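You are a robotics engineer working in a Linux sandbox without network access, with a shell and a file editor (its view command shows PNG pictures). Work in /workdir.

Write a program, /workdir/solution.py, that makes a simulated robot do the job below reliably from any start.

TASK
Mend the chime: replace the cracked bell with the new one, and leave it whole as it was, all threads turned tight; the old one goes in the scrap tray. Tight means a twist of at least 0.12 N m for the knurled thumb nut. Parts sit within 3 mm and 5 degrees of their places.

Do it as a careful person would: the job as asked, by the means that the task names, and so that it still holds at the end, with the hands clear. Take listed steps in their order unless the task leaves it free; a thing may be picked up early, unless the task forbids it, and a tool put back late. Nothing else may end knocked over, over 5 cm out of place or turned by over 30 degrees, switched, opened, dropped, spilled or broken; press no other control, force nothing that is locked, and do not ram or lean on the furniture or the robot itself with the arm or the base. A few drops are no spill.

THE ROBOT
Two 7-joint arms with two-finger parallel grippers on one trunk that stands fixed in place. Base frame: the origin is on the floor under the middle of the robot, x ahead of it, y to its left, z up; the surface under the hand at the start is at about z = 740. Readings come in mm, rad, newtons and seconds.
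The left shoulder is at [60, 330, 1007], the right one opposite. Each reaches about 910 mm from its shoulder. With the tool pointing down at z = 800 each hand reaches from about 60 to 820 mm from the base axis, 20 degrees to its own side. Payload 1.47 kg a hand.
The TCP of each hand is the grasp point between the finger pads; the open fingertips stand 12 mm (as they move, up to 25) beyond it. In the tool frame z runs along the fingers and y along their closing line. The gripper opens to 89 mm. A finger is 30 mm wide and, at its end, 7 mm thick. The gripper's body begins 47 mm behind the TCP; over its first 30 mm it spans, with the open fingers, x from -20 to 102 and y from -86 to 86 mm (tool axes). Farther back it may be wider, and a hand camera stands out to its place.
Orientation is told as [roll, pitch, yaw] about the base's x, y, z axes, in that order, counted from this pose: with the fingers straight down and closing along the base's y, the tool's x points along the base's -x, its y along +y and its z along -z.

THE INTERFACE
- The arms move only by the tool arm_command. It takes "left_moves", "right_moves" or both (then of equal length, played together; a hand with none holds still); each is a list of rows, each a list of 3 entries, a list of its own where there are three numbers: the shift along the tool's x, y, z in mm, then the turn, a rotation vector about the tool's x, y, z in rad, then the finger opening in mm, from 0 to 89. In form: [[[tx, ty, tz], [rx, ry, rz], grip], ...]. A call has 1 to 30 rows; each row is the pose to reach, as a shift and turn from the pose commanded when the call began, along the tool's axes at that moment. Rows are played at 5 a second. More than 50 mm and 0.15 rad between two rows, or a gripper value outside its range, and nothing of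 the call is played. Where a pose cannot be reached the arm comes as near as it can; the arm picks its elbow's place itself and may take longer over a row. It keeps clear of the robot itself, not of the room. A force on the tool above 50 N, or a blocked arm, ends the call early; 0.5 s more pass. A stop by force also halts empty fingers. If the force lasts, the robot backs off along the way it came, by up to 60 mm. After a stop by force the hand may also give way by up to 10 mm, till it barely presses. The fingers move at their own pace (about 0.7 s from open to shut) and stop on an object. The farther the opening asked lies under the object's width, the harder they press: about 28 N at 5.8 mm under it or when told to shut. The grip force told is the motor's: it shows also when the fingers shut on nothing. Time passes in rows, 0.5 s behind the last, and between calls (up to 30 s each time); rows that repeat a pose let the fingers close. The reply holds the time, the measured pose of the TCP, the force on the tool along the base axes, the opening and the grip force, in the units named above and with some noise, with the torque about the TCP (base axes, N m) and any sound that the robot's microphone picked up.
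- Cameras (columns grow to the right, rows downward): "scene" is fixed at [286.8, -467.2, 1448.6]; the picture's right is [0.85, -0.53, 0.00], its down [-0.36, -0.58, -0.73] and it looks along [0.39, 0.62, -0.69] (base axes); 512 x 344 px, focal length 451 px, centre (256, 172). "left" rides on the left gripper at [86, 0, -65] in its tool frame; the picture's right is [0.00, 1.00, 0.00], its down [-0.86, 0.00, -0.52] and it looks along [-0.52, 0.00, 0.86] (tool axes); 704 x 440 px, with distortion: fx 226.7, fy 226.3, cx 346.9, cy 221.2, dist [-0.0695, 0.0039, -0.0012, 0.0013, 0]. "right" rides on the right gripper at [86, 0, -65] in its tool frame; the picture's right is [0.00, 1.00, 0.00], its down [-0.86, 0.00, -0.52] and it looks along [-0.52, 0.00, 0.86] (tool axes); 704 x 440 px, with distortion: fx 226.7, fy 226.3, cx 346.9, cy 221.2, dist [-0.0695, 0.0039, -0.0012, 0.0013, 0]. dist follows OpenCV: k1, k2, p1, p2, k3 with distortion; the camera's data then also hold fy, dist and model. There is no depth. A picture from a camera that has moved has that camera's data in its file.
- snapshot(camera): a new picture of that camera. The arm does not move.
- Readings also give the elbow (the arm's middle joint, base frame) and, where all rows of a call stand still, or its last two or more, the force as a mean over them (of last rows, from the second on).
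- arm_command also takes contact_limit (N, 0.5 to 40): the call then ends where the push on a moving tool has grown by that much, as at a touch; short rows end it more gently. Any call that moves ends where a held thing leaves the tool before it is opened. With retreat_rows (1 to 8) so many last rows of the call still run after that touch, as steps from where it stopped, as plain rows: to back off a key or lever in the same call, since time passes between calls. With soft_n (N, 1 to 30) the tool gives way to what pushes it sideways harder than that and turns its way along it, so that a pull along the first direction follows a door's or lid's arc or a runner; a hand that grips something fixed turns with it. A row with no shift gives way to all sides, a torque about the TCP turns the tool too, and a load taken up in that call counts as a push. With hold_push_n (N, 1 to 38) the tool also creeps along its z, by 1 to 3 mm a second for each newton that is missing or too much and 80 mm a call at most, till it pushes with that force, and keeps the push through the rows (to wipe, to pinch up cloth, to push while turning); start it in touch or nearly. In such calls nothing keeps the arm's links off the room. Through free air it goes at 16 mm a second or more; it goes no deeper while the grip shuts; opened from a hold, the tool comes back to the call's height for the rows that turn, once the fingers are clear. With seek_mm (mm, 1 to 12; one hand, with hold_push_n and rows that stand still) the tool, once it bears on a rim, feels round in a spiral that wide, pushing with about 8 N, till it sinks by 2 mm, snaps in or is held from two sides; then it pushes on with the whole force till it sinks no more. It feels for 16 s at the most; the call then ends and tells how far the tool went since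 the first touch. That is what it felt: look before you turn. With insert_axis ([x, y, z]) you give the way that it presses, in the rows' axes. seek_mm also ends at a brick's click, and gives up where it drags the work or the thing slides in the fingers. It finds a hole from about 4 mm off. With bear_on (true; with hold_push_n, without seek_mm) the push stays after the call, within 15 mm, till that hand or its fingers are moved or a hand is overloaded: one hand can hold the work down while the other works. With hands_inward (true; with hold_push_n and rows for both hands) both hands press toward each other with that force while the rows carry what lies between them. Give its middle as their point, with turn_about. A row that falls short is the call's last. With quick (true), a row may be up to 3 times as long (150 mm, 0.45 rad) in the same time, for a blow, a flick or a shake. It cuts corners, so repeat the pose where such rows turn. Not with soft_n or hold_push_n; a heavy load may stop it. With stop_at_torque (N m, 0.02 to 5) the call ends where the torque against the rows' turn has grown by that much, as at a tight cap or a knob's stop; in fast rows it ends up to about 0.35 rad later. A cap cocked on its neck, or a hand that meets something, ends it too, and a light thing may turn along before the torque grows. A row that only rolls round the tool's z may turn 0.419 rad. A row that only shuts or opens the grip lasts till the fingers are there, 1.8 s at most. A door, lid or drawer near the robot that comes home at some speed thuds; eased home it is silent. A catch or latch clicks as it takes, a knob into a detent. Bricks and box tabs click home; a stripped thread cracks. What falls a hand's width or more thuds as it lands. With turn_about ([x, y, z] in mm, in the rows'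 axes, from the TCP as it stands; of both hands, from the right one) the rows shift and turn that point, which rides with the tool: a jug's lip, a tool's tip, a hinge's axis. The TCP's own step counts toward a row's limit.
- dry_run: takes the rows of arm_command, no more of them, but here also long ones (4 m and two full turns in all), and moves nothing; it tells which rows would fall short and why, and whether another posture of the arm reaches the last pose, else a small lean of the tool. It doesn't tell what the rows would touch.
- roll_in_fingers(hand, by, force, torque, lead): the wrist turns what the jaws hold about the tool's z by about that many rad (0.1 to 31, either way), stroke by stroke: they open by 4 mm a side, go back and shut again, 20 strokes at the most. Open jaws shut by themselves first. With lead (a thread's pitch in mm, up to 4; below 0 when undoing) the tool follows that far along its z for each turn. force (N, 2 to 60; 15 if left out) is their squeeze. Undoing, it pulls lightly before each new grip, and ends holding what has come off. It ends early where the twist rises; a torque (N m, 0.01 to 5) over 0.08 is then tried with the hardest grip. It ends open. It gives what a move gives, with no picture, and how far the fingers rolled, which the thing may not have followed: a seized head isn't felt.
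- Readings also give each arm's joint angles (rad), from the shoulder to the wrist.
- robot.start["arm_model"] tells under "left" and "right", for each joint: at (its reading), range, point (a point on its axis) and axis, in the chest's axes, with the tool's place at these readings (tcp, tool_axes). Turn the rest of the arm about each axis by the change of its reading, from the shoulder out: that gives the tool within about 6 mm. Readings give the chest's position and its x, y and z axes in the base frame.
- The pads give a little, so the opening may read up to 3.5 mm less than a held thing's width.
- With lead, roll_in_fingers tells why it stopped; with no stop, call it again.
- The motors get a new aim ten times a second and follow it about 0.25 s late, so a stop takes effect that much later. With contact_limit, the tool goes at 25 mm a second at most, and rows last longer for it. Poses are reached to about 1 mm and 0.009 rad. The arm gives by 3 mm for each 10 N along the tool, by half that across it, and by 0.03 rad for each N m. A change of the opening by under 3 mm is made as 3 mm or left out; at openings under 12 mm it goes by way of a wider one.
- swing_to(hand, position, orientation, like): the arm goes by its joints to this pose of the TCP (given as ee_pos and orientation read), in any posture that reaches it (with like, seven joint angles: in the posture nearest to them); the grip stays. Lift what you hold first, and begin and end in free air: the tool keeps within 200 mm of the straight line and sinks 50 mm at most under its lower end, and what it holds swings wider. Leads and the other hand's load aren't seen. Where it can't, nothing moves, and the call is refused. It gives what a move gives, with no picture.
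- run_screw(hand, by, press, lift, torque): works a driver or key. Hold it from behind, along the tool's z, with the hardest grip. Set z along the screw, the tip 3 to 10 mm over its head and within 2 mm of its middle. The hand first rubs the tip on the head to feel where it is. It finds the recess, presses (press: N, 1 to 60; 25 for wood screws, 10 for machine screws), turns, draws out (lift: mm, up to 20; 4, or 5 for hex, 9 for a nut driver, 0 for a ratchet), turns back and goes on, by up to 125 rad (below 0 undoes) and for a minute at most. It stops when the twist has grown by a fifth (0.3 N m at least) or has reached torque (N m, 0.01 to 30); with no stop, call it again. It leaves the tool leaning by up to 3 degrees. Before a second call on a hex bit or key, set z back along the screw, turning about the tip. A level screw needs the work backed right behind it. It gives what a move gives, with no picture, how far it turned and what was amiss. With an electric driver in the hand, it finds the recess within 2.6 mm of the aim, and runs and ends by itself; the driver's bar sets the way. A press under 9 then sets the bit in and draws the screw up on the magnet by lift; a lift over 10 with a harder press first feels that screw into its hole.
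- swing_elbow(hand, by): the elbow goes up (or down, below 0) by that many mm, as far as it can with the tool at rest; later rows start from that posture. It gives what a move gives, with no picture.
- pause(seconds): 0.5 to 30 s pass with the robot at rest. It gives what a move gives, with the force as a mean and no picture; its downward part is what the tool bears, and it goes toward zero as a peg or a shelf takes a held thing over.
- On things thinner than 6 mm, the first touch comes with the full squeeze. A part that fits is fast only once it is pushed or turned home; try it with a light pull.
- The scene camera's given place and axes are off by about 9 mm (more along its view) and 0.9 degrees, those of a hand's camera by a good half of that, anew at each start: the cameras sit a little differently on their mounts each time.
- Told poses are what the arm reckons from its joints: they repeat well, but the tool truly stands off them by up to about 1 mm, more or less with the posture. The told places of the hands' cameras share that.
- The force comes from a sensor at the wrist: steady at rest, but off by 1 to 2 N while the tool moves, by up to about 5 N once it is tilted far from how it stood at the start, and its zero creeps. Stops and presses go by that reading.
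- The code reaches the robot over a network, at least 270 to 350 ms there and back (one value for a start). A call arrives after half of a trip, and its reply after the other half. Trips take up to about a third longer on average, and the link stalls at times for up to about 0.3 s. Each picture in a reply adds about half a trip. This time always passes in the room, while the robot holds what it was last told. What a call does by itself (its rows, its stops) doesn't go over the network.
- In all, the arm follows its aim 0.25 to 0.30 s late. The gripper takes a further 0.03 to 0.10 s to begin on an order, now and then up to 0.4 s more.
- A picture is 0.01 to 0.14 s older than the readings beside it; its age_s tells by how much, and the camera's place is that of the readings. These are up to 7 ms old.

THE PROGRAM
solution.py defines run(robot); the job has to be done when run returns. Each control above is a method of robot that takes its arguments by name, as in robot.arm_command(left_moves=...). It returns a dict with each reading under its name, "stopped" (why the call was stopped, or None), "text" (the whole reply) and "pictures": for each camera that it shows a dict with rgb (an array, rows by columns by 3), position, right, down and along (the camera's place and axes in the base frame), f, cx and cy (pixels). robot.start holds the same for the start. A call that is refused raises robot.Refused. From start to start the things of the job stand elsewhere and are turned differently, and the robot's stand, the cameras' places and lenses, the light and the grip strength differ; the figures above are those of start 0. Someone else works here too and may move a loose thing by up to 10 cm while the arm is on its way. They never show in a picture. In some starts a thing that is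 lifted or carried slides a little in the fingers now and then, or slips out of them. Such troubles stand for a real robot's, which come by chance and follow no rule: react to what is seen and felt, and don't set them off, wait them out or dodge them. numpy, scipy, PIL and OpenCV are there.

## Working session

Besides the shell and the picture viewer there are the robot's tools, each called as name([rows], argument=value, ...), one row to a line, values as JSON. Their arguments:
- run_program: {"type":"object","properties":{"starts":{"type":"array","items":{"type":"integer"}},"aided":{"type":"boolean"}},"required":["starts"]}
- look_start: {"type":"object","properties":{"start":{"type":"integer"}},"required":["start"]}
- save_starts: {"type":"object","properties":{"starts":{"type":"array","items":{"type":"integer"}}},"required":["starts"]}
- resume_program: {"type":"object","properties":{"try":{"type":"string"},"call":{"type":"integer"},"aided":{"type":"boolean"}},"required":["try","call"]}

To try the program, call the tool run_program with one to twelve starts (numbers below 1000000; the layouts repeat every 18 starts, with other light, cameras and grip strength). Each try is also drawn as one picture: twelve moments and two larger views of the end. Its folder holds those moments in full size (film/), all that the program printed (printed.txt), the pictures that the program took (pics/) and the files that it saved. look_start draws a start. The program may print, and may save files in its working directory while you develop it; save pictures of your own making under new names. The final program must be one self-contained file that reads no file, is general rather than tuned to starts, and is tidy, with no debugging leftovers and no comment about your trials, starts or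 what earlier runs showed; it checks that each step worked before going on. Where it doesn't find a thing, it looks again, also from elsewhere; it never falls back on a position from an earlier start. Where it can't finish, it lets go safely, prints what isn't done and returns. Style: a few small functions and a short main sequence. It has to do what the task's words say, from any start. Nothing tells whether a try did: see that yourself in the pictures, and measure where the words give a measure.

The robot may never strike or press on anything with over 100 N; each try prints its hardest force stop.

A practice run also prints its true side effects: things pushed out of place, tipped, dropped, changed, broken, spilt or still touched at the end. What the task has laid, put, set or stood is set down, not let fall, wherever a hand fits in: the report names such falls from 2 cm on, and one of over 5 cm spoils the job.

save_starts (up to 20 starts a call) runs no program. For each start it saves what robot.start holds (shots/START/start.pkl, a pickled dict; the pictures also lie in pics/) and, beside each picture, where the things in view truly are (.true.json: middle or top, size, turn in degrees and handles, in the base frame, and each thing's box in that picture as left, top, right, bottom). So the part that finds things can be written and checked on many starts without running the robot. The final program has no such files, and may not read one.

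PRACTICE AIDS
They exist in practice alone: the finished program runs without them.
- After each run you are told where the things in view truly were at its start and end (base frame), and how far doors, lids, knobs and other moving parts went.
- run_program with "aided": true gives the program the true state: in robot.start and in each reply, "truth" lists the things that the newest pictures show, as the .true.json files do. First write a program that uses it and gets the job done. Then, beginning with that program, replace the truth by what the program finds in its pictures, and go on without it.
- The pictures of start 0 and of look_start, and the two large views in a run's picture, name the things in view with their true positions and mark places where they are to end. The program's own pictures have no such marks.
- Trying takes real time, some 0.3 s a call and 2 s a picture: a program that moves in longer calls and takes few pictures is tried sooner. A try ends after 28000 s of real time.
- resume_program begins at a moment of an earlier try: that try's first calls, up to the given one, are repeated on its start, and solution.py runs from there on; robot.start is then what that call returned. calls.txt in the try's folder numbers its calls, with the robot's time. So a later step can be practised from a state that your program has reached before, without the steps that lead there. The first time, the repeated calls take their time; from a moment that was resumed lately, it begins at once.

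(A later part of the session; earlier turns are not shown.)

```bash
cd /workdir && cat solution.py
```

```text
"""Mend the chime: swap the cracked bell for the new one, rebuild the stack and tighten the thumb nut.

Lengths are in mm, in the base frame. A part's place is the middle of its underside.
"""
from collections import namedtuple
from contextlib import suppress
from dataclasses import dataclass

import cv2
import numpy as np
from scipy.ndimage import distance_transform_edt, label, maximum_filter, minimum_filter
from scipy.spatial.transform import Rotation

UP = np.array([0.0, 0.0, 1.0])
CELL = 1.5


class Mishap(Exception):
    """A step did not work out."""


# ---------------------------------------------------------------- shapes

def turn(vector):
    return Rotation.from_rotvec(vector).as_matrix()


def level(angle):
    return np.array([np.cos(angle), np.sin(angle), 0.0])


def bearing(vector):
    return np.arctan2(vector[1], vector[0])


def span(vector):
    return np.hypot(vector[..., 0], vector[..., 1])


def lathe(profile, z):
    """Points on a solid of revolution, from (radius, height) pairs."""
    return np.array([r * level(a) + (z + h) * UP for r, h in profile for a in np.arange(48) * np.pi / 24])


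def ring(width, z):
    return lathe([(width / 2, 0)], z)


def dome(width, height, z=0.0):
    angles = np.radians([0, 8, 18, 30, 42, 54, 64, 73, 81, 89])
    return lathe(zip(width / 2 * np.cos(angles) ** 0.87, height * np.sin(angles) ** 0.475), z)


def drum(width, height, z=0.0, bevel=0.0):
    r = width / 2
    return lathe([(r - bevel, 0), (r, bevel), (r, height - bevel), (r - bevel, height)], z)


@dataclass(frozen=True, eq=False)
class Part:
    name: str
    cue: str        # its colour
    width: float
    height: float
    seat: float     # the height of its underside on the stand
    hollow: float   # how far its hole lies above its underside
    body: np.ndarray
    top: list       # the outlines that show best from above, nearest first
    bottom: list    # the same from below, where that differs


def bell(name, cue, width, height, seat):
    body = dome(width, height)
    return Part(name, cue, width, height, seat, height - 3, body,
                [ring(6.1, height - 0.3), body], [ring(width, 0), body])


def sleeve(name, cue, width, height, seat, bevel):
    body = drum(width, height, 0, bevel)
    return Part(name, cue, width, height, seat, 0, body, [ring(6.1, height), body], [])


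NUT = Part("thumb nut", "grey", 26, 13, 146.5, 0, drum(26, 9.2, 3.8, 0.9),
           [ring(5.3, 13), ring(25.2, 12.7)], [ring(5.3, 0), ring(25.2, 4.1)])
NUT_HUB = 14
COLLET = sleeve("collet", "red", 18, 7.4, 139, 0.4)
SMALL_BELL = bell("smallest bell", "yellow", 48, 19, 120)
SPACER = sleeve("spacer", "yellow", 16, 20, 116, 0.8)
NEW_BELL = bell("new bell", "yellow", 55, 21, 95)
OLD_BELL = bell("cracked bell", "brown", 55, 21, 95)
STAND = [drum(16, 20, 93, 0.8), dome(62, 23, 70), dome(69, 25.5, 44.5), dome(76, 28, 19), drum(110, 8)]
ROD_TOP = 160

# How a loose part rests: the point of the table under its middle, the direction of its top, and how well that shows.
Pose = namedtuple("Pose", "place top score")


def ways_to_rest(part):
    upside_down = [-UP] if part.bottom else []
    on_its_side = [] if part.hollow else [level(a * np.pi / 8) for a in range(16 if part.bottom else 8)]
    return [UP] + upside_down + on_its_side


def resting(part, top, eye):
    """The part's solids, nearest to the eye first, as it rests on the origin with its top in that direction."""
    axes = turn(np.arccos(top[2]) * level(bearing(top) + np.pi / 2))
    face = part.top if top @ eye > 0 else part.bottom
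    solids = face if top[2] else face + [part.body] if part.bottom else [part.body]
    middle = (part.height if top[2] else part.width) / 2 * UP
    return [(solid - part.height / 2 * UP) @ axes.T + middle for solid in solids]


# ---------------------------------------------------------------- seeing

class View:
    """A hand camera's picture; mount is the correction of the camera's place and axes."""

    def __init__(self, picture, place, mount):
        self.rgb = cv2.GaussianBlur(np.float32(picture["rgb"]), (0, 0), 0.6)
        self.focus, self.centre = [picture["f"], picture["fy"]], [picture["cx"], picture["cy"]]
        self.dist, self.told, self.mount = picture["dist"], (place, camera_axes(picture)), mount

    def pixels(self, points):
        place, axes = self.told
        c = (points - place - axes @ self.mount[:3]) @ (axes @ turn(self.mount[3:]))
        x, y = (np.clip(c[..., k] / np.maximum(c[..., 2], 1), -2.5, 2.5) for k in (0, 1))
        k1, k2, p1, p2, k3 = self.dist
        rr = x * x + y * y
        gain = 1 + rr * (k1 + rr * (k2 + rr * k3))
        u = x * gain + 2 * p1 * x * y + p2 * (rr + 2 * x * x)
        v = y * gain + 2 * p2 * x * y + p1 * (rr + 2 * y * y)
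        return np.stack([u, v], -1) * self.focus + self.centre

    def colours(self, pixels):
        return cv2.remap(self.rgb, np.float32(pixels), None, cv2.INTER_LINEAR, borderValue=0)

    def hides(self, points, place):
        """Whether the body around those points covers the place in the picture."""
        return cv2.pointPolygonTest(cv2.convexHull(np.float32(self.pixels(points))), self.pixels(place), True) > -6

    def outline(self, solids):
        """Points, pixels and normals along what shows of the solids' outlines (nearest first)."""
        found, nearer = [], []
        for points in solids:
            uv = self.pixels(points)
            hull = cv2.convexHull(np.float32(uv), returnPoints=False)[:, 0]
            hull = np.r_[hull, hull[0]]
            way = np.r_[0, np.cumsum(span(np.diff(uv[hull], axis=0)))]
            at = np.linspace(0, way[-1], max(20, int(way[-1] / 2.5)), endpoint=False)
            rim = np.stack([np.interp(at, way, points[hull, k]) for k in range(3)], -1)
            uv = self.pixels(rim)
            normals = (np.roll(uv, -1, 0) - np.roll(uv, 1, 0))[:, ::-1] * [1, -1]
            normals /= span(normals)[:, None] + 1e-9
            shows = np.array([all(cv2.pointPolygonTest(n, tuple(p), True) < -2 for n in nearer) for p in uv])
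            nearer.append(np.float32(uv))
            found.append((rim[shows], uv[shows], normals[shows]))
        return [np.concatenate(column) for column in zip(*found)]

    def edges(self, uv, normals, reach):
        """The best edge within reach along each normal, and its strength."""
        steps = np.arange(-reach - 1, reach + 1.01, 0.25)
        line = self.colours(uv[:, None] + normals[:, None] * steps[:, None])
        slope = np.linalg.norm(line[:, 4:] - line[:, :-4], axis=-1)
        steps = steps[2:-2]
        peaks = slope * np.pad((slope[:, 1:-1] >= slope[:, :-2]) & (slope[:, 1:-1] > slope[:, 2:]), [(0, 0), (1, 1)])
        best = np.argmax(np.sqrt(peaks) * np.exp(-(steps / reach) ** 2), axis=1)
        weight = np.exp(-((steps - steps[best, None]) / 0.85) ** 2) * slope ** 2 + 1e-9
        return uv + normals * (weight @ steps / weight.sum(1))[:, None], peaks[np.arange(len(uv)), best]

    def chart(self, middle, z):
        """The level z seen from straight above: its cells' places, and how much of each colour cue they show."""
        steps = np.arange(-360, 361, CELL)
        cells = np.stack(np.broadcast_arrays(middle[0] + steps[:, None], middle[1] + steps, z), -1)
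        rgb = self.colours(self.pixels(cells))
        seen, light = rgb.any(-1), np.log(rgb + 12)
        tint = light[..., :2] - light[..., 1:]
        red, yellow = np.moveaxis((tint - np.median(tint[seen], axis=0)) * seen[..., None], -1, 0)
        sharp = np.hypot(*np.gradient(cv2.GaussianBlur(light, (0, 0), 0.7), axis=(0, 1))).max(-1)
        patches, _ = label(minimum_filter(seen & (sharp < 0.04) & (np.hypot(red, yellow) < 0.2), 3))
        cues = dict(yellow=np.clip(yellow / 0.35, 0, 1), red=np.clip((red - yellow) / 0.4, 0, 1),
                    bare=patches == 1 + np.argmax(np.bincount(patches.ravel(), minlength=2)[1:]))
        dark = light[..., 1] < np.median(light[seen, 1]) - 0.35
        cues["brown"] = cues["yellow"] * (red > yellow / 2)
        cues["grey"] = ~(cues["bare"] | dark) * (1 - np.maximum(cues["yellow"], cues["red"]))
        return cells, cues


def camera_axes(picture):
    return np.array([picture[k] for k in ("right", "down", "along")], float).T


Fit = namedtuple("Fit", "place tilt spin mount match contrast")


def fit(views, solids, place, spread, tilt=0.0, spin=0.0, mount=0.0, reaches=(6, 4, 3, 2, 2), keep=None, seen_at=None):
    """Shift and turn the solids, and correct the camera's mount, each within its spread, to lay outlines on edges.

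    seen_at tells for each view where to look for the edges first. match is the share of the outline points
    that end on an edge; contrast counts faint edges for less.
    """
    guess, x = np.r_[place, np.zeros(9)], np.r_[place, 0, 0, 0, views[0].mount]
    spread = np.r_[spread, tilt, tilt, spin, [mount] * 3, [mount / 400] * 3]
    free = np.flatnonzero(spread)

    def misses(x):
        for view in views:
            view.mount = x[6:]
        return np.concatenate([np.sum((view.pixels(rim @ turn(x[3:6]).T + x[:3]) - edge) * normals, axis=1)
                               for view, (rim, edge, normals, _) in zip(views, pairs)])

    for reach in reaches:
        axes, pairs = turn(x[3:6]), []
        for view, at in zip(views, seen_at or [x[:3]] * len(views)):
            view.mount = x[6:]
            rim, uv, normals = view.outline([solid @ axes.T + at for solid in solids])
            edge, strength = view.edges(uv, normals, reach)
            use = slice(None) if keep is None else keep(rim)
            pairs.append([column[use] for column in ((rim - at) @ axes, edge, normals, strength)])
        strength, seen_at = np.concatenate([pair[3] for pair in pairs]), None
        miss, step = misses(x), np.zeros(len(free))
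        slopes = np.array([misses(x + np.eye(12)[k] * spread / 1000) - miss for k in free]).T * 1000
        for _ in range(8):
            weight = np.minimum(strength / 12, 1) / (1 + ((miss + slopes @ step) * 4 / reach) ** 2)
            step = -np.linalg.solve(slopes.T * weight @ slopes + np.eye(len(free)),
                                    slopes.T * weight @ miss + (x - guess)[free] / spread[free])
        x[free] += step * spread[free]
    good = (np.abs(misses(x)) < 0.8) & (strength > 3)
    contrast = np.mean(good * np.minimum(strength / 20, 1))
    return Fit(x[:3], np.degrees(span(x[3:5])), x[5], x[6:], good.mean(), contrast)


def blobs(view, middle, levels, cue, width):
    """Places where a round patch of that cue and width stands out from the bare table, with scores up to 2."""
    steps = np.arange(-int(width / CELL) - 12, int(width / CELL) + 13) * CELL
    radius = np.hypot(steps[:, None], steps)
    disc, rim = radius < width / 2 + 1, np.abs(radius - width * 0.6 - 13) < 4
    score = np.inf
    for z in levels:
        cells, cues = view.chart(middle, z)
        inside = cv2.filter2D(cues[cue], -1, disc / disc.sum(), borderType=cv2.BORDER_CONSTANT)
        around = cv2.filter2D(cues["bare"] - cues[cue], -1, rim / rim.sum(), borderType=cv2.BORDER_CONSTANT)
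        score = np.minimum(score, np.where(inside > 0.45, inside + around, 0))
    score = cv2.GaussianBlur(score, (0, 0), 1.5)
    peaks = (score == maximum_filter(score, int(width / CELL))) & (score > 0.7)
    return sorted(zip(cells[peaks], score[peaks]), key=lambda blob: -blob[1])[:8]


def scan(view, solids, place, radius):
    """The place within radius, on the same level, where the solids' outlines cross the most edges."""
    rim, _, normals = view.outline([solid + place for solid in solids])
    steps = np.linspace(-radius, radius, 41)
    shifts = np.array([[x, y, 0] for x in steps for y in steps])
    uv = view.pixels(rim + shifts[:, None])
    contrast = np.linalg.norm(view.colours(uv + normals) - view.colours(uv - normals), axis=-1)
    return place + shifts[np.argmax(np.minimum(contrast, 30).mean(1))]


def find_near(view, solids, place):
    """The fit of large solids that stand somewhere near place."""
    return fit([view], solids, scan(view, solids, place, 40), [10, 10, 0])


def try_pose(view, part, top, place, radius):
    """The best pose within radius of place with the top about in that direction; lying flat, it must show its hole."""
    solids = resting(part, top, view.told[0] - place)
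    found = fit([view], solids, scan(view, solids, place, radius), [3, 3, 0], spin=0 if top[2] else 0.2,
                reaches=(3, 2, 2))
    if not top[2]:
        return Pose(found.place, turn(found.spin * UP) @ top, found.contrast)
    hole = found.place + (part.height - part.hollow * (top[2] < 0)) * UP
    inner, outer = np.median(view.colours(view.pixels(hole + np.array([ring(2, 0), ring(12, 0)]))).max(-1), axis=1)
    bonus = 0.15 if top[2] > 0 else 0.1
    return Pose(found.place, top, (found.contrast + bonus) * (inner < 0.65 * outer))


def sight(view, part, place, radius):
    """The likeliest way in which the part rests within radius of place."""
    return max((try_pose(view, part, top, place, radius) for top in ways_to_rest(part)), key=lambda pose: pose.score)


def tray_in(view, middle):
    """The middle of the red tray's floor, if the view shows most of the tray."""
    cells, cues = view.chart(middle, middle[2] + 14)
    patches, _ = cv2.findContours(np.uint8(cues["red"] > 0.7), cv2.RETR_EXTERNAL, cv2.CHAIN_APPROX_SIMPLE)
    if not patches:
        return None
    (column, row), sides, _ = cv2.minAreaRect(max(patches, key=cv2.contourArea))
    whole = 100 < min(sides) * CELL and 120 < max(sides) * CELL < 170
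    return cells[round(row), round(column)] - 10 * UP if whole else None


# ---------------------------------------------------------------- moving

NO_LEAN = np.zeros(3)


def fingertips(opening):
    """The point between the fingertips at that opening, from the TCP in the hand's axes."""
    return -np.interp(opening, [0, 12, 26, 48, 55, 70, 89], [24.5, 25.2, 25.1, 23.2, 22.1, 18.6, 12.3]) * UP


class Hand:
    """One arm. Its axes are the base's when it points down at yaw 0; moves lead its working point."""

    def __init__(self, robot, side):
        self.robot, self.side, self.sign = robot, side, 1 if side == "left" else -1
        self.shoulder = np.add(robot.start["arm_model"][side]["point"][1], robot.start["chest position"])
        self.point, self.opening, self.lean = fingertips(20), 89, NO_LEAN
        self.load = self.grip = self.held_at = None
        self.follow(robot.start)
        picture = robot.start["pictures"][side]
        self.camera, self.mount = (picture["position"] - self.tcp) @ camera_axes(picture), np.zeros(6)

    def read(self, name):
        return np.array(self.reply[f"{self.side}_{name}"], float)

    def measured(self):
        return self.read("ee_pos"), Rotation.from_euler("xyz", self.read("orientation")).as_matrix()

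    @property
    def place(self):
        return self.tcp + self.axes @ self.point

    def follow(self, reply):
        """Go on from where the reply says the hand is; the last joint tells the yaw's whole turns."""
< truncated lines 326-571 >
...a finger to get in between."""
        return [other for other, seen in self.places.items()
                if other.width > part.width and span(place - seen) < (other.width + part.width) / 2 + 15]

    def candidates(self, view, part):
        """The poses within reach in which the view shows something like the part on the table."""
        stack = self.stand + np.concatenate([ring(6, ROD_TOP), *self.solids()])
        for blob, score in blobs(view, self.stand, [self.stand[2] + 0.6 * part.height], part.cue, part.width):
            in_reach = max(self.left.slack(blob), self.right.slack(blob)) > -105
            in_tray = self.tray is not None and span(blob - self.tray) < 60
            by_leaflet = blob[0] > self.stand[0] + 90  # it shows pictures of the parts
            if score > 1 + 0.4 * by_leaflet and in_reach and not in_tray and not view.hides(stack, blob):
                pose = sight(view, part, np.r_[blob[:2], self.stand[2]], 10)
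                taken = self.is_taken(blob, part) or self.is_taken(pose.place, part)
                yield pose._replace(score=pose.score + score / 2 - 0.6 * taken)

    def locate(self, part):
        """The place of a part on the table; if it does not show well, the next try feels for it on the rod."""
        def worth(pose):
            return pose.score - 0.25 * sum(span(pose.place - tried) < 15 for tried in self.tried)

        best = on_rod = Pose(self.stand, UP, SURE - 0.15)
        for view in self.search(self.places.get(part)):
            best = max([best, *self.candidates(view, part)], key=worth)
            if worth(best) > SURE:
                break
        self.tried.append(best.place)
        if best is on_rod:
            self.stacked.append(part)
            raise Mishap(f"the {part.name} is not to be seen")
        self.places[part] = best.place
        return best.place

    # Taking

    def grasp_yaw(self, hand, part, place, top):
        """The turn of the wrist that keeps the gripper off the stack and the fingers over bare table."""
        cells, cues = hand.look().chart(place, place[2])
        footprint = np.array([[x - hand.point[0], side * (part.width / 2 + y), 0]
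                              for x in range(-16, 17, 8) for y in (10, 17) for side in (-1, 1)])

        def cost(extra):
            yaw = hand.easy_yaw(place, extra)
            axes = turn(yaw * UP)
            ahead, aside, _ = (self.stand - place) @ axes
            gap = np.hypot(max(ahead - 35, -115 - ahead, 0), max(abs(aside) - 86, 0))
            blocked = np.sum(~cues["bare"][tuple(np.int32(axes[:2] @ footprint.T / CELL + len(cells) / 2))])
            failed = np.sum(np.cos(np.array(self.bad_yaws) - yaw) ** 8)
            awkward = 2 * abs(axes[:, 1] @ top) + bool(part.bottom) * (axes[:, 0] @ top > 0.7)  # to stand it up
            return max(45 - gap, 0) + 1.5 * blocked + 15 * failed + 4 * awkward + abs(extra)

        squared = (hand.sign * (bearing(top) - hand.easy_yaw(place)) + 0.2) % (np.pi / 2)
        return min(np.arange(0, 5.7, 0.2) - 0.2 if top[2] else np.arange(squared, 5.7, np.pi / 2) - 0.2, key=cost)

    def lower_to(self, hand, part, place, height):
        """Lower the open fingers beside the part until their lowest corner is at that height above place."""
        dip = np.abs(hand.axes[2, :2]) @ [15, part.width / 2 + 15]
        if not hand.move(place + (height + dip * (dip > 1)) * UP, step=5, contact_limit=6):
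            raise Mishap(f"the hand met something at the {part.name}")

    def descend(self, hand, part, place, top):
        """Come down to just above a part, seeing on the way that it is still there and how it rests."""
        off_middle = not top[2] or span(place - self.stand) < 74
        hand.point = fingertips(part.width) + [10 * off_middle, 0, 0]
        self.hover(hand, place, opening=part.width + 16)
        self.hover(hand, place, extra=self.grasp_yaw(hand, part, place, top))
        scores = 0
        for height in (90, 35):
            self.lower_to(hand, part, place, height)
            view = hand.look()
            poses = [try_pose(view, part, way, place, 10) for way in ways_to_rest(part)]
            scores += np.array([pose.score for pose in poses])
            place, top, score = poses[np.argmax(scores)]
            if score < THERE:
                raise Mishap(f"the {part.name} is no longer there")
        return place, top

    def grasp(self, hand, part, place, top):
        """From just above a part, bring the fingers round it and shut them."""
        self.lower_to(hand, part, place, 10 if top[2] < 0 else 1)
        place, _, score = try_pose(hand.look(), part, top, place, 8)
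        if score < 0.25:
            raise Mishap(f"the {part.name} is no longer there")
        hand.settle(np.r_[place[:2], hand.place[2]], tries=2)
        by_ends = abs(hand.axes[:, 1] @ top) > 0.7
        hand.shut_on(part, NUT_HUB if part is NUT and top[2] < 0 else part.height if by_ends else part.width, place)

    def pick_up(self, hand, part, place):
        """Take a part from the table, and tell the direction of its top."""
        try:
            place, top = self.descend(hand, part, place, UP)
            if not top[2]:
                place, top = self.descend(hand, part, place, top)
            self.grasp(hand, part, place, top)
        except Mishap:
            self.bad_yaws.append(hand.yaw)
            raise
        self.tried, self.bad_yaws = [], []
        return top

    def relay(self, part, place):
        """Let the nearer hand put a part on free table that the left one reaches straight from above."""
        hand = max(self.left, self.right, key=lambda hand: hand.slack(place))
        if hand is self.right:
            self.withdraw(self.left)
            if not hand.mount.any():
                self.calibrate(hand, [], [-90, -40, 0], [(260, 0), (180, 0), (180, 1)], [0, 0, 0])
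        self.pick_up(hand, part, place)
        self.let_go()

    def turn_over(self, part):
        """Pass a part that lay upside down to the right hand, which takes it by its top and stands it."""
        left, right, meeting = self.left, self.right, self.stand + MEETING
        underside, quarter = meeting + [0, part.height, 0], np.array([np.pi / 2, 0, 0])
        left.swing(self.stand + [-105, -20, MEETING[2]])
        left.move(meeting, np.pi, lean=-quarter)
        right.point = fingertips(part.width) - (1 if part.hollow else 6.5) * UP
        try:
            right.move(underside - [0, 60, 0], -np.pi / 2, part.width + 16, quarter)
            if not right.move(underside, step=5, contact_limit=6):
                raise Mishap("the hands met")
            right.shut_on(part, part.width, underside)
            left.release()
        finally:
            left.move(meeting + [0, 50, 0])
        self.withdraw(left)
        self.let_go()

    def fetch(self, part):
        """Take a part from the table, after making room, bringing it into reach and righting it if need be."""
        hand = self.left
        for _ in range(5):
            place = self.locate(part)
            for other in self.crowding(place, part):
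                self.relay(other, self.places.pop(other))
            if hand.slack(place + 40 * UP) < 10:
                self.relay(part, place)
                continue
            top = self.pick_up(hand, part, place)
            if top[2] > 0 or part is OLD_BELL:
                return hand.note_hold()
            if top[2]:
                self.turn_over(part)
            else:
                self.park(hand, MIDWAY, tip=1.15 if hand.grip == part.width else 0)
        raise Mishap(f"the {part.name} does not come to stand upright")

    def lift_off(self, part):
        """Take the top part off the rod; if it is not there, the next try looks for it on the table."""
        hand = self.left
        hand.point = fingertips(part.width)
        self.over_stand(opening=part.width + 16)
        seat = self.stand + part.seat * UP
        self.stacked.pop()
        self.lower_to(hand, part, seat, 1)
        hand.settle(seat + UP, tries=2)
        hand.shut_on(part, part.width, seat)
        self.tried, self.bad_yaws = [], []
        if part is NUT:
            self.unscrew()
        hand.note_hold()
        if not hand.to_height(self.stand[2] + CLEAR, step=5, contact_limit=10):
            hand.release()
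            self.stacked.append(part)
            raise Mishap(f"the {part.name} sticks on the rod")

    def unscrew(self):
        hand = self.left
        hand.release()
        for _ in range(10):
            if "come off" in hand.roll(by=-31, lead=-1):
                return hand.shut_on(NUT, NUT.width, hand.place)
            hand.settle(np.r_[self.stand[:2], hand.place[2]], tries=2)
        raise Mishap("the nut does not come off")

    def take_from_tray(self, part):
        """If the part has slipped into the tray, draw it clear of the walls with the fingertips and grip it again."""
        hand = self.left
        hand.point = fingertips(24)
        for _ in range(5):
            self.over_tray()
            place, _, score = sight(hand.look(), part, self.tray, 40)
            if score < 0.55:
                return False
            if span(place - self.tray) < 6:
                self.pick_up(hand, part, place)
                return True
            hand.move(place + 35 * UP, opening=24)
            hand.to_height(place[2], step=1.5, contact_limit=3)
            hand.to_height(hand.place[2] - 1.5)
            hand.move(hand.place + 1.3 * (self.tray - place), step=4)
        raise Mishap(f"the {part.name} does not come away from the tray's wall")

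    def take(self, part):
        if part in self.stacked:
            self.lift_off(part)
        else:
            self.fetch(part)
        self.places.pop(part, None)

    # Putting

    def set_down(self, hand, place, tip=0.0):
        """Lower the held part until it bears; tip leans the hand over first, to stand a part that lay on its side."""
        part = hand.load
        hand.move(place + (40 if tip else 20) * UP, lean=tip * level(hand.yaw + np.pi / 2))
        if hand.to_height(place[2] - 8, step=1.2, contact_limit=3):
            raise Mishap(f"the {part.name} found nothing to stand on")
        hand.release()
        hand.to_height(place[2] + 45)
        self.places[part] = place
        if sight(hand.look(), part, place, 15).score < THERE:
            raise Mishap(f"the {part.name} is not where it was put")

    def park(self, hand, shift, tip=0.0):
        """Put the held part on bare table near that shift from the stand, well back from the table's edge."""
        wish = self.stand + shift
        self.hover(hand, wish)
        cells, cues = hand.look().chart(wish, wish[2])
        room = distance_transform_edt(cues["bare"]) * CELL - hand.load.width / 2
        cramped = np.maximum(30 + 20 * tip - room, 0) + np.maximum(135 - span(cells - self.stand), 0)
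        cost = span((cells - wish) * [1.5, 1, 0]) + 10 * cramped + 1000 * (self.left.slack(cells + 40 * UP) < 20)
        spot = cells.reshape(-1, 3)[np.argmin(cost)]
        self.hover(hand, spot, extra=2.7 if tip else 0)
        self.set_down(hand, spot, tip)

    def thread_on(self, part):
        """Feel the held part onto the rod and lower it until it bears."""
        hand = self.left
        hand.check_hold(self.over_stand())
        entry = self.stand + (ROD_TOP - part.hollow) * UP
        hand.settle(entry + 3 * UP, tries=3)
        hand.check_hold(hand.look())
        if not hand.to_height(entry[2] - 4.5, step=0.6, contact_limit=2.5):
            hand.feel_for_hole()
        if hand.place[2] > entry[2] - 3.5:
            raise Mishap(f"the {part.name} does not go over the rod")
        seat = self.stand[2] + part.seat + (6.5 if part is NUT else 0)
        for _ in range(4):
            if hand.place[2] < seat + 1.5:
                self.stacked.append(part)
                return hand.release()
            hand.to_height(seat - 5, step=2, contact_limit=3, soft_n=1.5)
            hand.follow(hand.reply)
        raise Mishap(f"the {part.name} does not come down to its seat")

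    def tighten(self):
        hand = self.left
        for _ in range(10):
            hand.settle(np.r_[self.stand[:2], max(hand.place[2] - 1, self.stand[2] + NUT.seat + 1)], tries=2)
            if "rose to the torque" in hand.roll(by=31, lead=1, torque=0.2):
                return
        raise Mishap("the nut does not get tight")

    def check_seated(self, part):
        view, seat = self.over_stand(opening=part.width + 16), self.stand + part.seat * UP
        found = fit([view], [part.body], seat, [0.3, 0.3, 3], tilt=0.05, reaches=(4, 3, 2, 2))
        if found.match < 0.5 or abs(found.place[2] - seat[2]) > 2:
            raise Mishap(f"the {part.name} does not sit in its place")

    # Steps

    def take_off(self, part):
        self.take(part)
        self.park(self.left, PARKING[part])

    def scrap(self, part):
        if part in self.stacked or not self.take_from_tray(part):
            self.take(part)
            self.over_tray()
        self.set_down(self.left, self.tray)

    def put_on(self, part):
        self.take(part)
        self.thread_on(part)
        if part is NUT:
            self.tighten()
        self.check_seated(part)

    def stand_clear(self):
        self.withdraw(self.left)
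        self.right.swing(self.right_rest)

    def let_go(self):
        """Put whatever is still held on the table, and note where a lost part was last felt."""
        for hand, shift in ((self.right, MIDWAY), (self.left, PARKING.get(self.left.load, MIDWAY))):
            if hand.load and hand.holds():
                self.park(hand, shift)
            elif hand.load:
                self.places[hand.load] = np.r_[hand.place[:2], self.stand[2]]
                hand.release()
            if hand is self.right and span(hand.place - RIGHT_HOME) > 20:
                self.withdraw(hand)

    def insist(self, step, *arguments):
        """Do a step; after a setback, empty the hands and begin it anew."""
        for tries_left in reversed(range(15)):
            try:
                self.let_go()
                return step(*arguments)
            except self.setbacks:
                if not tries_left:
                    raise


def run(robot):
    job = Job(robot)
    todo = ([("take off", job.take_off, part) for part in (NUT, COLLET, SMALL_BELL, SPACER)]
            + [("scrap", job.scrap, OLD_BELL)]
            + [("put on", job.put_on, part) for part in (NEW_BELL, SPACER, SMALL_BELL, COLLET, NUT)])
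    try:
        job.insist(job.survey)
        while todo:
            job.insist(*todo[0][1:])
            del todo[0]
    except job.setbacks as reason:
        print(f"Gave up: {reason}. Not done:", ", ".join(f"{verb} the {part.name}" for verb, _, part in todo))
    if job.stand is not None:
        with suppress(*job.setbacks):
            job.insist(job.stand_clear)
```

View /workdir/dev/ends.png

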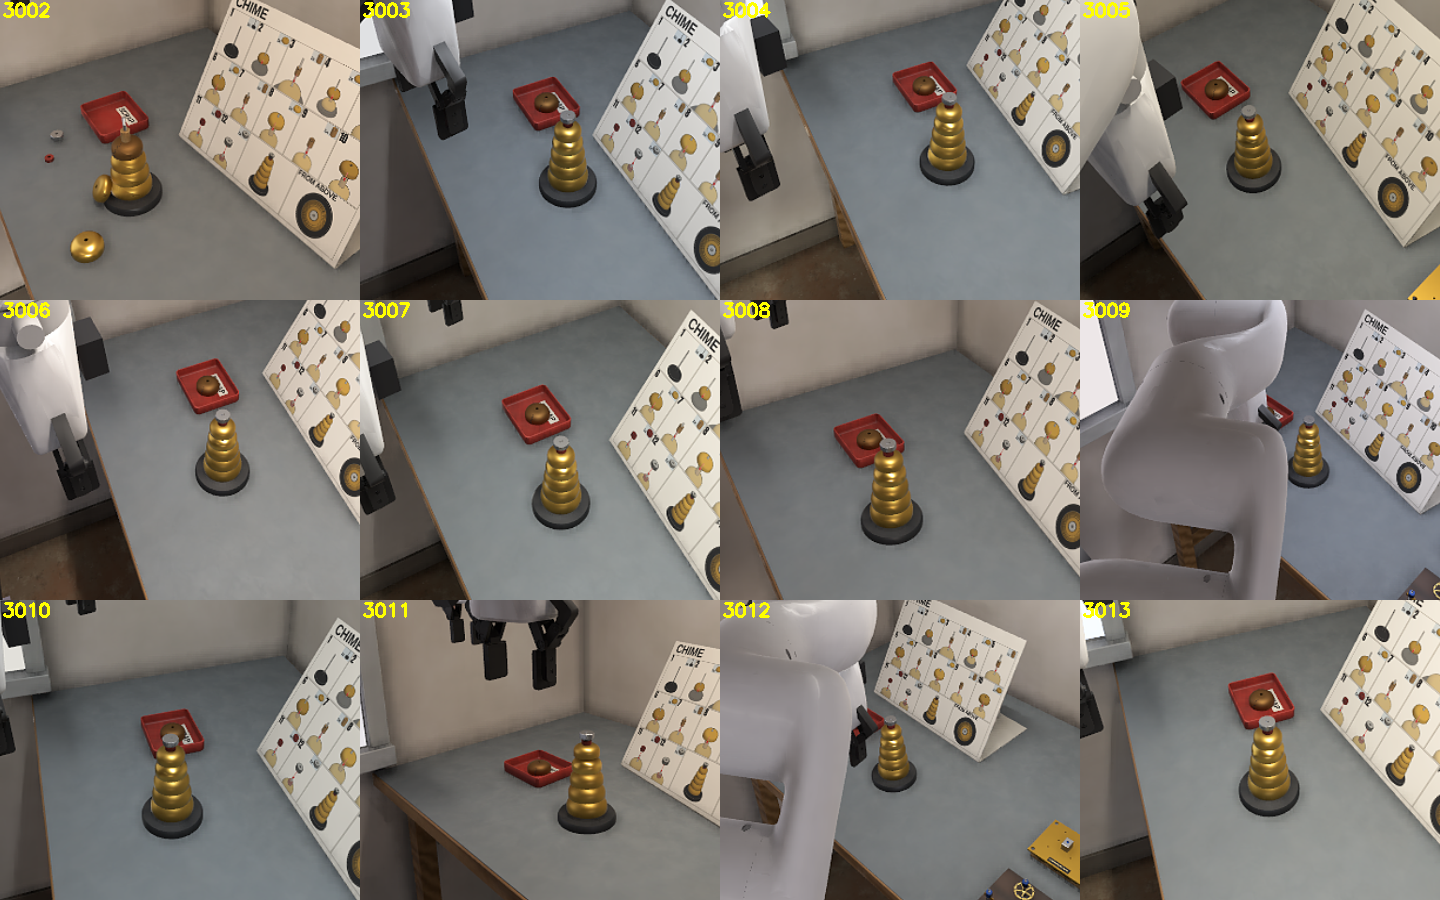

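```bash
cd /workdir && sed -n 324,572p solution.py
```

```text
    def follow(self, reply):
        """Go on from where the reply says the hand is; the last joint tells the yaw's whole turns."""
        self.reply = reply
        self.tcp, self.axes = self.measured()
        about = bearing(self.tcp - self.shoulder) + self.sign * (self.read("joint angles")[6] + np.pi)
        unstretched = self.stretch(self.tcp + self.point[2] * self.axes[:, 2], self.lean).T @ self.axes
        _, _, z, w = Rotation.from_matrix(unstretched).as_quat()
        self.yaw = about + (2 * np.arctan2(z, w) - about + np.pi) % (2 * np.pi) - np.pi
        self.leaning = Rotation.from_matrix(unstretched @ turn(-self.yaw * UP)).as_rotvec()

    def easy_yaw(self, place, extra=0.0):
        """The yaw over place that is extra rad from the near end of the wrist's range."""
        return bearing(place - self.shoulder) + self.sign * (0.45 + extra)

    def slack(self, place, back=UP):
        """How much farther than place the arm could reach with its wrist in the direction back from there."""
        wrist = place + 272 * back - self.shoulder
        return 648.8 - np.hypot(span(wrist) - 75.9, wrist[..., 2])

    def stretch(self, place, lean):
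        """The outward tilt of the fingers that the reach demands, with their tips at place."""
        angle = np.clip((5 - self.slack(place, turn(lean) @ UP)) / 255, 0, 0.45)
        return turn(angle * level(bearing(place - self.shoulder) - np.pi / 2))

    def move(self, place=None, yaw=None, opening=None, lean=None, step=32, **limits):
        """Go in a straight line; lean is a rotation vector after the yaw. False if the contact limit ended it."""
        self.opening = self.opening if opening is None else opening
        self.lean = self.lean if lean is None else lean
        first = np.r_[self.place, self.leaning, self.yaw]
        last = np.r_[self.place if place is None else place, self.lean, self.yaw if yaw is None else yaw]
        way, twist = np.linalg.norm(last[:3] - first[:3]), np.linalg.norm(last[3:] - first[3:])
        path = np.linspace(first, last, int(way / step + twist / 0.13) + 2)
        path, size, to_tool = np.r_[path[1:], [last]], 20 if twist > 2.8 else 30, [-1, 1, -1]
        for k in range(0, len(path), size):
            rows = []
            for pose in path[k:k + size]:
                place, lean, yaw = pose[:3], pose[3:6], pose[6]
                axes = turn(lean) @ turn(yaw * UP)
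                axes = self.stretch(place - axes[:, :2] @ self.point[:2], lean) @ axes
                tcp = place - axes @ self.point
                rows.append([((tcp - self.tcp) @ self.axes * to_tool).tolist(),
                             (Rotation.from_matrix(self.axes.T @ axes).as_rotvec() * to_tool).tolist(), self.opening])
            self.reply = self.robot.arm_command(**{f"{self.side}_moves": rows}, **limits)
            stopped = self.reply["stopped"]
            if stopped or np.linalg.norm(self.read("ee_pos") - tcp) > 8:
                self.follow(self.reply)
                if stopped and "as much as was asked" in stopped:
                    return False
                self.lean = self.leaning
                raise Mishap(stopped or f"the {self.side} hand did not get to its place")
            self.tcp, self.axes, self.leaning, self.yaw = tcp, axes, lean, yaw
            if self.load and not self.holds():
                raise Mishap(f"the {self.load.name} has slipped out of the fingers")
        return True

    def to_height(self, z, **how):
        return self.move(np.r_[self.place[:2], z], **how)

    def settle(self, place, tries=5):
        """Go to place and take out what the readings show to be left of the sideways error."""
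        self.move(place)
        for _ in range(tries):
            tcp, axes = self.measured()
            error = place - tcp - axes @ self.point
            if span(error) < 0.3:
                break
            self.move(self.place + 0.8 * error)

    def swing(self, place):
        """Rise, then go to place by the joints, ending with the elbow straight up."""
        if self.place[2] < 960:
            self.to_height(970, step=25)
        yaw, self.lean = self.easy_yaw(place), NO_LEAN
        joints = [-self.sign * bearing(place - self.shoulder), 0.3, 0, 1.4, 0, 1.45, -2.7]
        self.follow(self.robot.swing_to(hand=self.side, position=(place - turn(yaw * UP) @ self.point).tolist(),
                                        orientation=[0, 0, yaw], like=joints))

    def feel_for_hole(self):
        rows = [[[0, 0, 0], [0, 0, 0], self.opening]] * 2
        self.follow(self.robot.arm_command(**{f"{self.side}_moves": rows}, hold_push_n=4, seek_mm=2))

    def look(self):
        self.reply = self.robot.pause(seconds=0.5)
        picture = self.robot.snapshot(camera=self.side)["pictures"][self.side]
        return View(picture, self.read("ee_pos") + camera_axes(picture) @ self.camera, self.mount)

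    def holds(self):
        return -4 < self.read("width") - self.grip < 2.5 and self.read("gripper_force") > 5

    def shut_on(self, part, grip, place):
        """Grip the part, which is grip wide between the fingers; its place becomes the working point."""
        self.grip = grip
        self.move(opening=0)
        if not self.holds():
            self.move(opening=part.width + 16)
            raise Mishap(f"the fingers missed the {part.name}")
        tcp, axes = self.measured()
        self.load, self.point = part, (place - tcp) @ axes * [1, 0, 1]

    def release(self):
        self.load = None
        self.move(opening=self.grip + 12)
        self.point = self.point * UP

    def roll(self, **how):
        self.follow(self.robot.roll_in_fingers(hand=self.side, force=15, **how))
        return self.reply["text"]

    def load_pose(self, view):
        """Where the held part lies in the hand's axes, by a free fit and by one at its known height in the hand."""
        part, (tcp, axes) = self.load, self.measured()
        solids, place = [part.top[0], part.body], tcp + axes @ self.point

        def between_fingers(rim):
            return np.abs((rim - tcp) @ axes[:, 1]) < 0.4 * part.width

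        return [found._replace(place=(found.place - tcp) @ axes) for found in (
            fit([view], solids, place, [3, 3, 3], tilt=0.1, keep=between_fingers),
            fit([view], solids, place, [3, 3, 0], keep=between_fingers))]

    def note_hold(self):
        self.held_at = self.load_pose(self.look())[1].place
        self.point[0] = (self.point[0] + self.held_at[0]) / 2

    def check_hold(self, view):
        free, known = self.load_pose(view)
        if not self.holds() or known.match < 0.5 or span(known.place - self.held_at) > 0.7 or free.tilt > 12:
            raise Mishap(f"the {self.load.name} has slid in the fingers")


# ---------------------------------------------------------------- the job

LOOKOUTS = np.array([[600, 120, 1025], [520, -80, 1025], [500, 220, 1025]])
RIGHT_HOME = np.array([560, -520, 1035])
# Shifts from the stand. The parking spots lie so that no part is carried over another.
PARKING = {NUT: [-65, 230, 0], COLLET: [-100, 172, 0], SMALL_BELL: [-122, 78, 0], SPACER: [-48, 130, 0]}
LEFT_HOME = [-100, 220, 295]
MIDWAY = [-115, -70, 0]
MEETING = [-85, -230, 240]
ROUNDS = [([-60, 60, 0], 0), ([-80, -110, 0], 0), ([0, 0, 0], 1.6), ([0, 0, 0], 3.2), ([0, 0, 0], 4.8)]
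CLEAR = ROD_TOP + 13
THERE = 0.35  # the least score of a pose that the part really has
SURE = 1.55  # the score of pose and colour patch together that leaves no doubt


class Job:
    def __init__(self, robot):
        self.left, self.right = Hand(robot, "left"), Hand(robot, "right")
        self.right_rest = self.right.place
        self.setbacks = Mishap, robot.Refused
        self.stand = self.tray = None
        self.stacked = [OLD_BELL, SPACER, SMALL_BELL, COLLET, NUT]
        self.places = {}
        self.tried, self.bad_yaws = [], []  # the places and yaws that came to nothing since the last good grip

    def solids(self):
        return [part.body + part.seat * UP for part in self.stacked[::-1]] + STAND

    def hover(self, hand, place, height=CLEAR, extra=0.0, opening=None):
        """Rise above the rod's top, cross over to place, and take that height above the table."""
        if hand.place[2] < self.stand[2] + CLEAR - 3:
            hand.to_height(self.stand[2] + CLEAR, step=25)
        hand.move(np.r_[place[:2], self.stand[2] + height], hand.easy_yaw(place, extra), opening, NO_LEAN)

    def withdraw(self, hand):
        hand.swing(RIGHT_HOME if hand is self.right else self.stand + LEFT_HOME)

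    # Finding things

    def calibrate(self, hand, views, shift, stations, spread):
        """Look at the stand from several (height, turn) stations; fit its place and the camera's mount."""
        for height, extra in stations:
            self.hover(hand, self.stand + shift, height, extra, opening=89)
            views.append(hand.look())
        seen_at = [find_near(view, self.solids(), self.stand).place for view in views]
        found = fit(views, self.solids(), self.stand, spread, mount=4, reaches=(6, 6, 4, 3, 2, 2), seen_at=seen_at)
        if found.match < 0.65:
            raise Mishap("the views of the stand do not agree")
        self.stand, hand.mount = found.place, found.mount

    def find_stand(self):
        hand = self.left
        table = 740 if self.stand is None else self.stand[2]
        for lookout in LOOKOUTS:
            hand.swing(lookout)
            view = hand.look()
            fits = [find_near(view, self.solids(), np.r_[blob[:2], table])
                    for blob, _ in blobs(view, lookout, table + np.array([30, 55, 80]), "yellow", 66)]
            if fits and (best := max(fits, key=lambda found: found.match)).match > 0.5:
                self.stand = best.place
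                return view
        raise Mishap("the stand is not to be seen")

    def survey(self):
        """Find the stand and its height, calibrate the left camera on it, and note the tray and the new bell."""
        hand = self.left
        views = [self.find_stand()]
        self.calibrate(hand, views, 0, [(230, 0), (190, 4.7), (180, 3.1), (180, 1.6), (ROD_TOP, 0)], [10, 10, 5])
        hand.move(self.stand + (ROD_TOP + 20) * UP)
        hand.move(opening=15)
        if hand.to_height(self.stand[2] + ROD_TOP - 15, step=0.7, contact_limit=2):
            raise Mishap("the nut is not where it was seen")
        found = fit(views, self.solids(), np.r_[self.stand[:2], hand.place[2] - ROD_TOP], [3, 3, 0], mount=4)
        self.stand, hand.mount = found.place, found.mount
        self.tray = tray_in(views[0], self.stand)
        for pose in self.candidates(views[0], NEW_BELL):
            if pose.score > SURE:
                self.places[NEW_BELL] = pose.place

    def over_stand(self, opening=None):
        """The view from above the rod, after following the stand if it has been moved."""
        for _ in range(4):
            self.hover(self.left, self.stand, opening=opening)
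            view = self.left.look()
            found = fit([view], self.solids(), self.stand, [3, 3, 0])
            if found.match < 0.6:
                self.find_stand()
            elif span(found.place - self.stand) > 1:
                self.stand = found.place
            else:
                return view
        raise Mishap("the stand does not keep its place")

    def search(self, last):
        """Views from above the last known place of a thing, then from all round the stand."""
        hand = self.left
        stations = [(self.stand + shift, 260, extra) for shift, extra in ROUNDS]
        if last is not None and hand.slack(last + CLEAR * UP) > -60:
            stations.insert(0, (last, CLEAR, 0))
        for place, height, extra in stations:
            self.hover(hand, place, height, extra)
            yield hand.look()

    def over_tray(self):
        for _ in range(4):
            trays = (tray_in(view, self.stand) for view in self.search(self.tray))
            self.tray = next((tray for tray in trays if tray is not None), None)
            if self.tray is not None and span(self.tray - self.left.place) < 10:
                return
        raise Mishap("the scrap tray is not to be seen")

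    def is_taken(self, place, part):
        """Whether another part, rather than this one, was last seen at that place."""
        nearest = min(self.places, key=lambda other: span(place - self.places[other]), default=part)
        return nearest is not part and span(place - self.places[nearest]) < (nearest.width + part.width) / 2 - 8

    def crowding(self, place, part):
        """The wider parts that were last seen too close to that place for a finger to get in between."""
        return [other for other, seen in self.places.items()
```

```bash
cd /workdir && cat dev/sheet.py; ls runs/054_start3005; for s in 3002 3003 3004 3005 3006 3007 3008 3009 3010 3011 3012 3013; do echo "== $s: $(wc -l < runs/054_start$s/calls.txt) calls; printed: $(cat runs/054_start$s/printed.txt | head -5)"; done; head -30 runs/054_start3005/calls.txt
```

```text
import sys,glob,cv2,numpy as np
d,a,b=sys.argv[1],int(sys.argv[2]),int(sys.argv[3])
fs=[f for f in sorted(glob.glob(f'runs/{d}/pics/*.png'),key=lambda f:int(f.split('/')[-1].split('_')[0])) if not f.split('/')[-1].startswith('000')][a:b]
T=[]
for f in fs:
    im=cv2.imread(f)[40:400,150:550]; im=cv2.resize(im,(110,99),interpolation=cv2.INTER_AREA)
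    cv2.putText(im,f.split('/')[-1][:5],(2,12),0,0.45,(0,255,255),1); T.append(im)
while len(T)%14: T.append(np.zeros_like(T[0]))
cv2.imwrite('dev/sheet_%s.png'%d[-4:],np.vstack([np.hstack(T[i:i+14]) for i in range(0,len(T),14)]))
print(len(fs))
calls.txt
film
film.png
pics
printed.txt
solution.py
== 3002: 626 calls; printed: Gave up: the fingers missed the smallest bell. Not done: take off the smallest bell, take off the spacer, scrap the cracked bell, put on the new bell, put on the spacer, put on the smallest bell, put on the collet, put on the thumb nut
== 3003: 385 calls; printed: 
== 3004: 415 calls; printed: 
== 3005: 482 calls; printed: 
== 3006: 331 calls; printed: 
== 3007: 401 calls; printed: 
== 3008: 455 calls; printed: 
== 3009: 410 calls; printed: 
== 3010: 365 calls; printed: 
== 3011: 385 calls; printed: 
== 3012: 391 calls; printed: 
== 3013: 381 calls; printed: 
1 2.7 s swing_to
2 4.8 s swing_to
3 6.1 s pause
4 6.5 s snapshot
5 9.0 s arm_command
6 10.4 s pause
7 10.8 s snapshot
8 15.8 s arm_command
9 20.5 s arm_command
10 21.8 s pause
11 22.2 s snapshot
12 26.0 s arm_command
13 27.4 s pause
14 27.7 s snapshot
15 31.4 s arm_command
16 32.7 s pause
17 33.1 s snapshot
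18 37.0 s arm_command
19 38.4 s pause
20 38.8 s snapshot
21 41.4 s arm_command
22 43.3 s arm_command
23 50.2 s arm_command
24 52.4 s arm_command
25 54.2 s arm_command
26 55.5 s arm_command
27 56.8 s pause
28 57.2 s snapshot
29 59.7 s arm_command
30 61.0 s arm_command
```

```bash
cd /workdir && for s in 3003 3004 3005 3007 3008 3009 3010 3011 3012 3013 3006; do echo -n "$s pics: "; python dev/sheet.py 054_start$s 0 200; done; for s in 3003 3004 3005 3006 3007 3008 3009 3010 3011 3012 3013; do echo "$s $(awk '{print $4}' runs/054_start$s/calls.txt | sort | uniq -c | tr '\n' ' ')"; done
```

```text
3003 pics: 81
3004 pics: 89
3005 pics: 106
3007 pics: 85
3008 pics: 94
3009 pics: 87
3010 pics: 77
3011 pics: 81
3012 pics: 81
3013 pics: 81
3006 pics: 71
3003     213 arm_command      81 pause       6 roll_in_fingers      81 snapshot       4 swing_to 
3004     225 arm_command      89 pause       6 roll_in_fingers      89 snapshot       6 swing_to 
3005     258 arm_command     106 pause       6 roll_in_fingers     106 snapshot       6 swing_to 
3006     179 arm_command      71 pause       6 roll_in_fingers      71 snapshot       4 swing_to 
3007     217 arm_command      85 pause       6 roll_in_fingers      85 snapshot       8 swing_to 
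3008     254 arm_command      94 pause       6 roll_in_fingers      94 snapshot       7 swing_to 
3009     226 arm_command      87 pause       6 roll_in_fingers      87 snapshot       4 swing_to 
3010     201 arm_command      77 pause       6 roll_in_fingers      77 snapshot       4 swing_to 
3011     211 arm_command      81 pause       6 roll_in_fingers      81 snapshot       6 swing_to 
3012     217 arm_command      81 pause       6 roll_in_fingers      81 snapshot       6 swing_to 
3013     207 arm_command      81 pause       6 roll_in_fingers      81 snapshot       6 swing_to 
```

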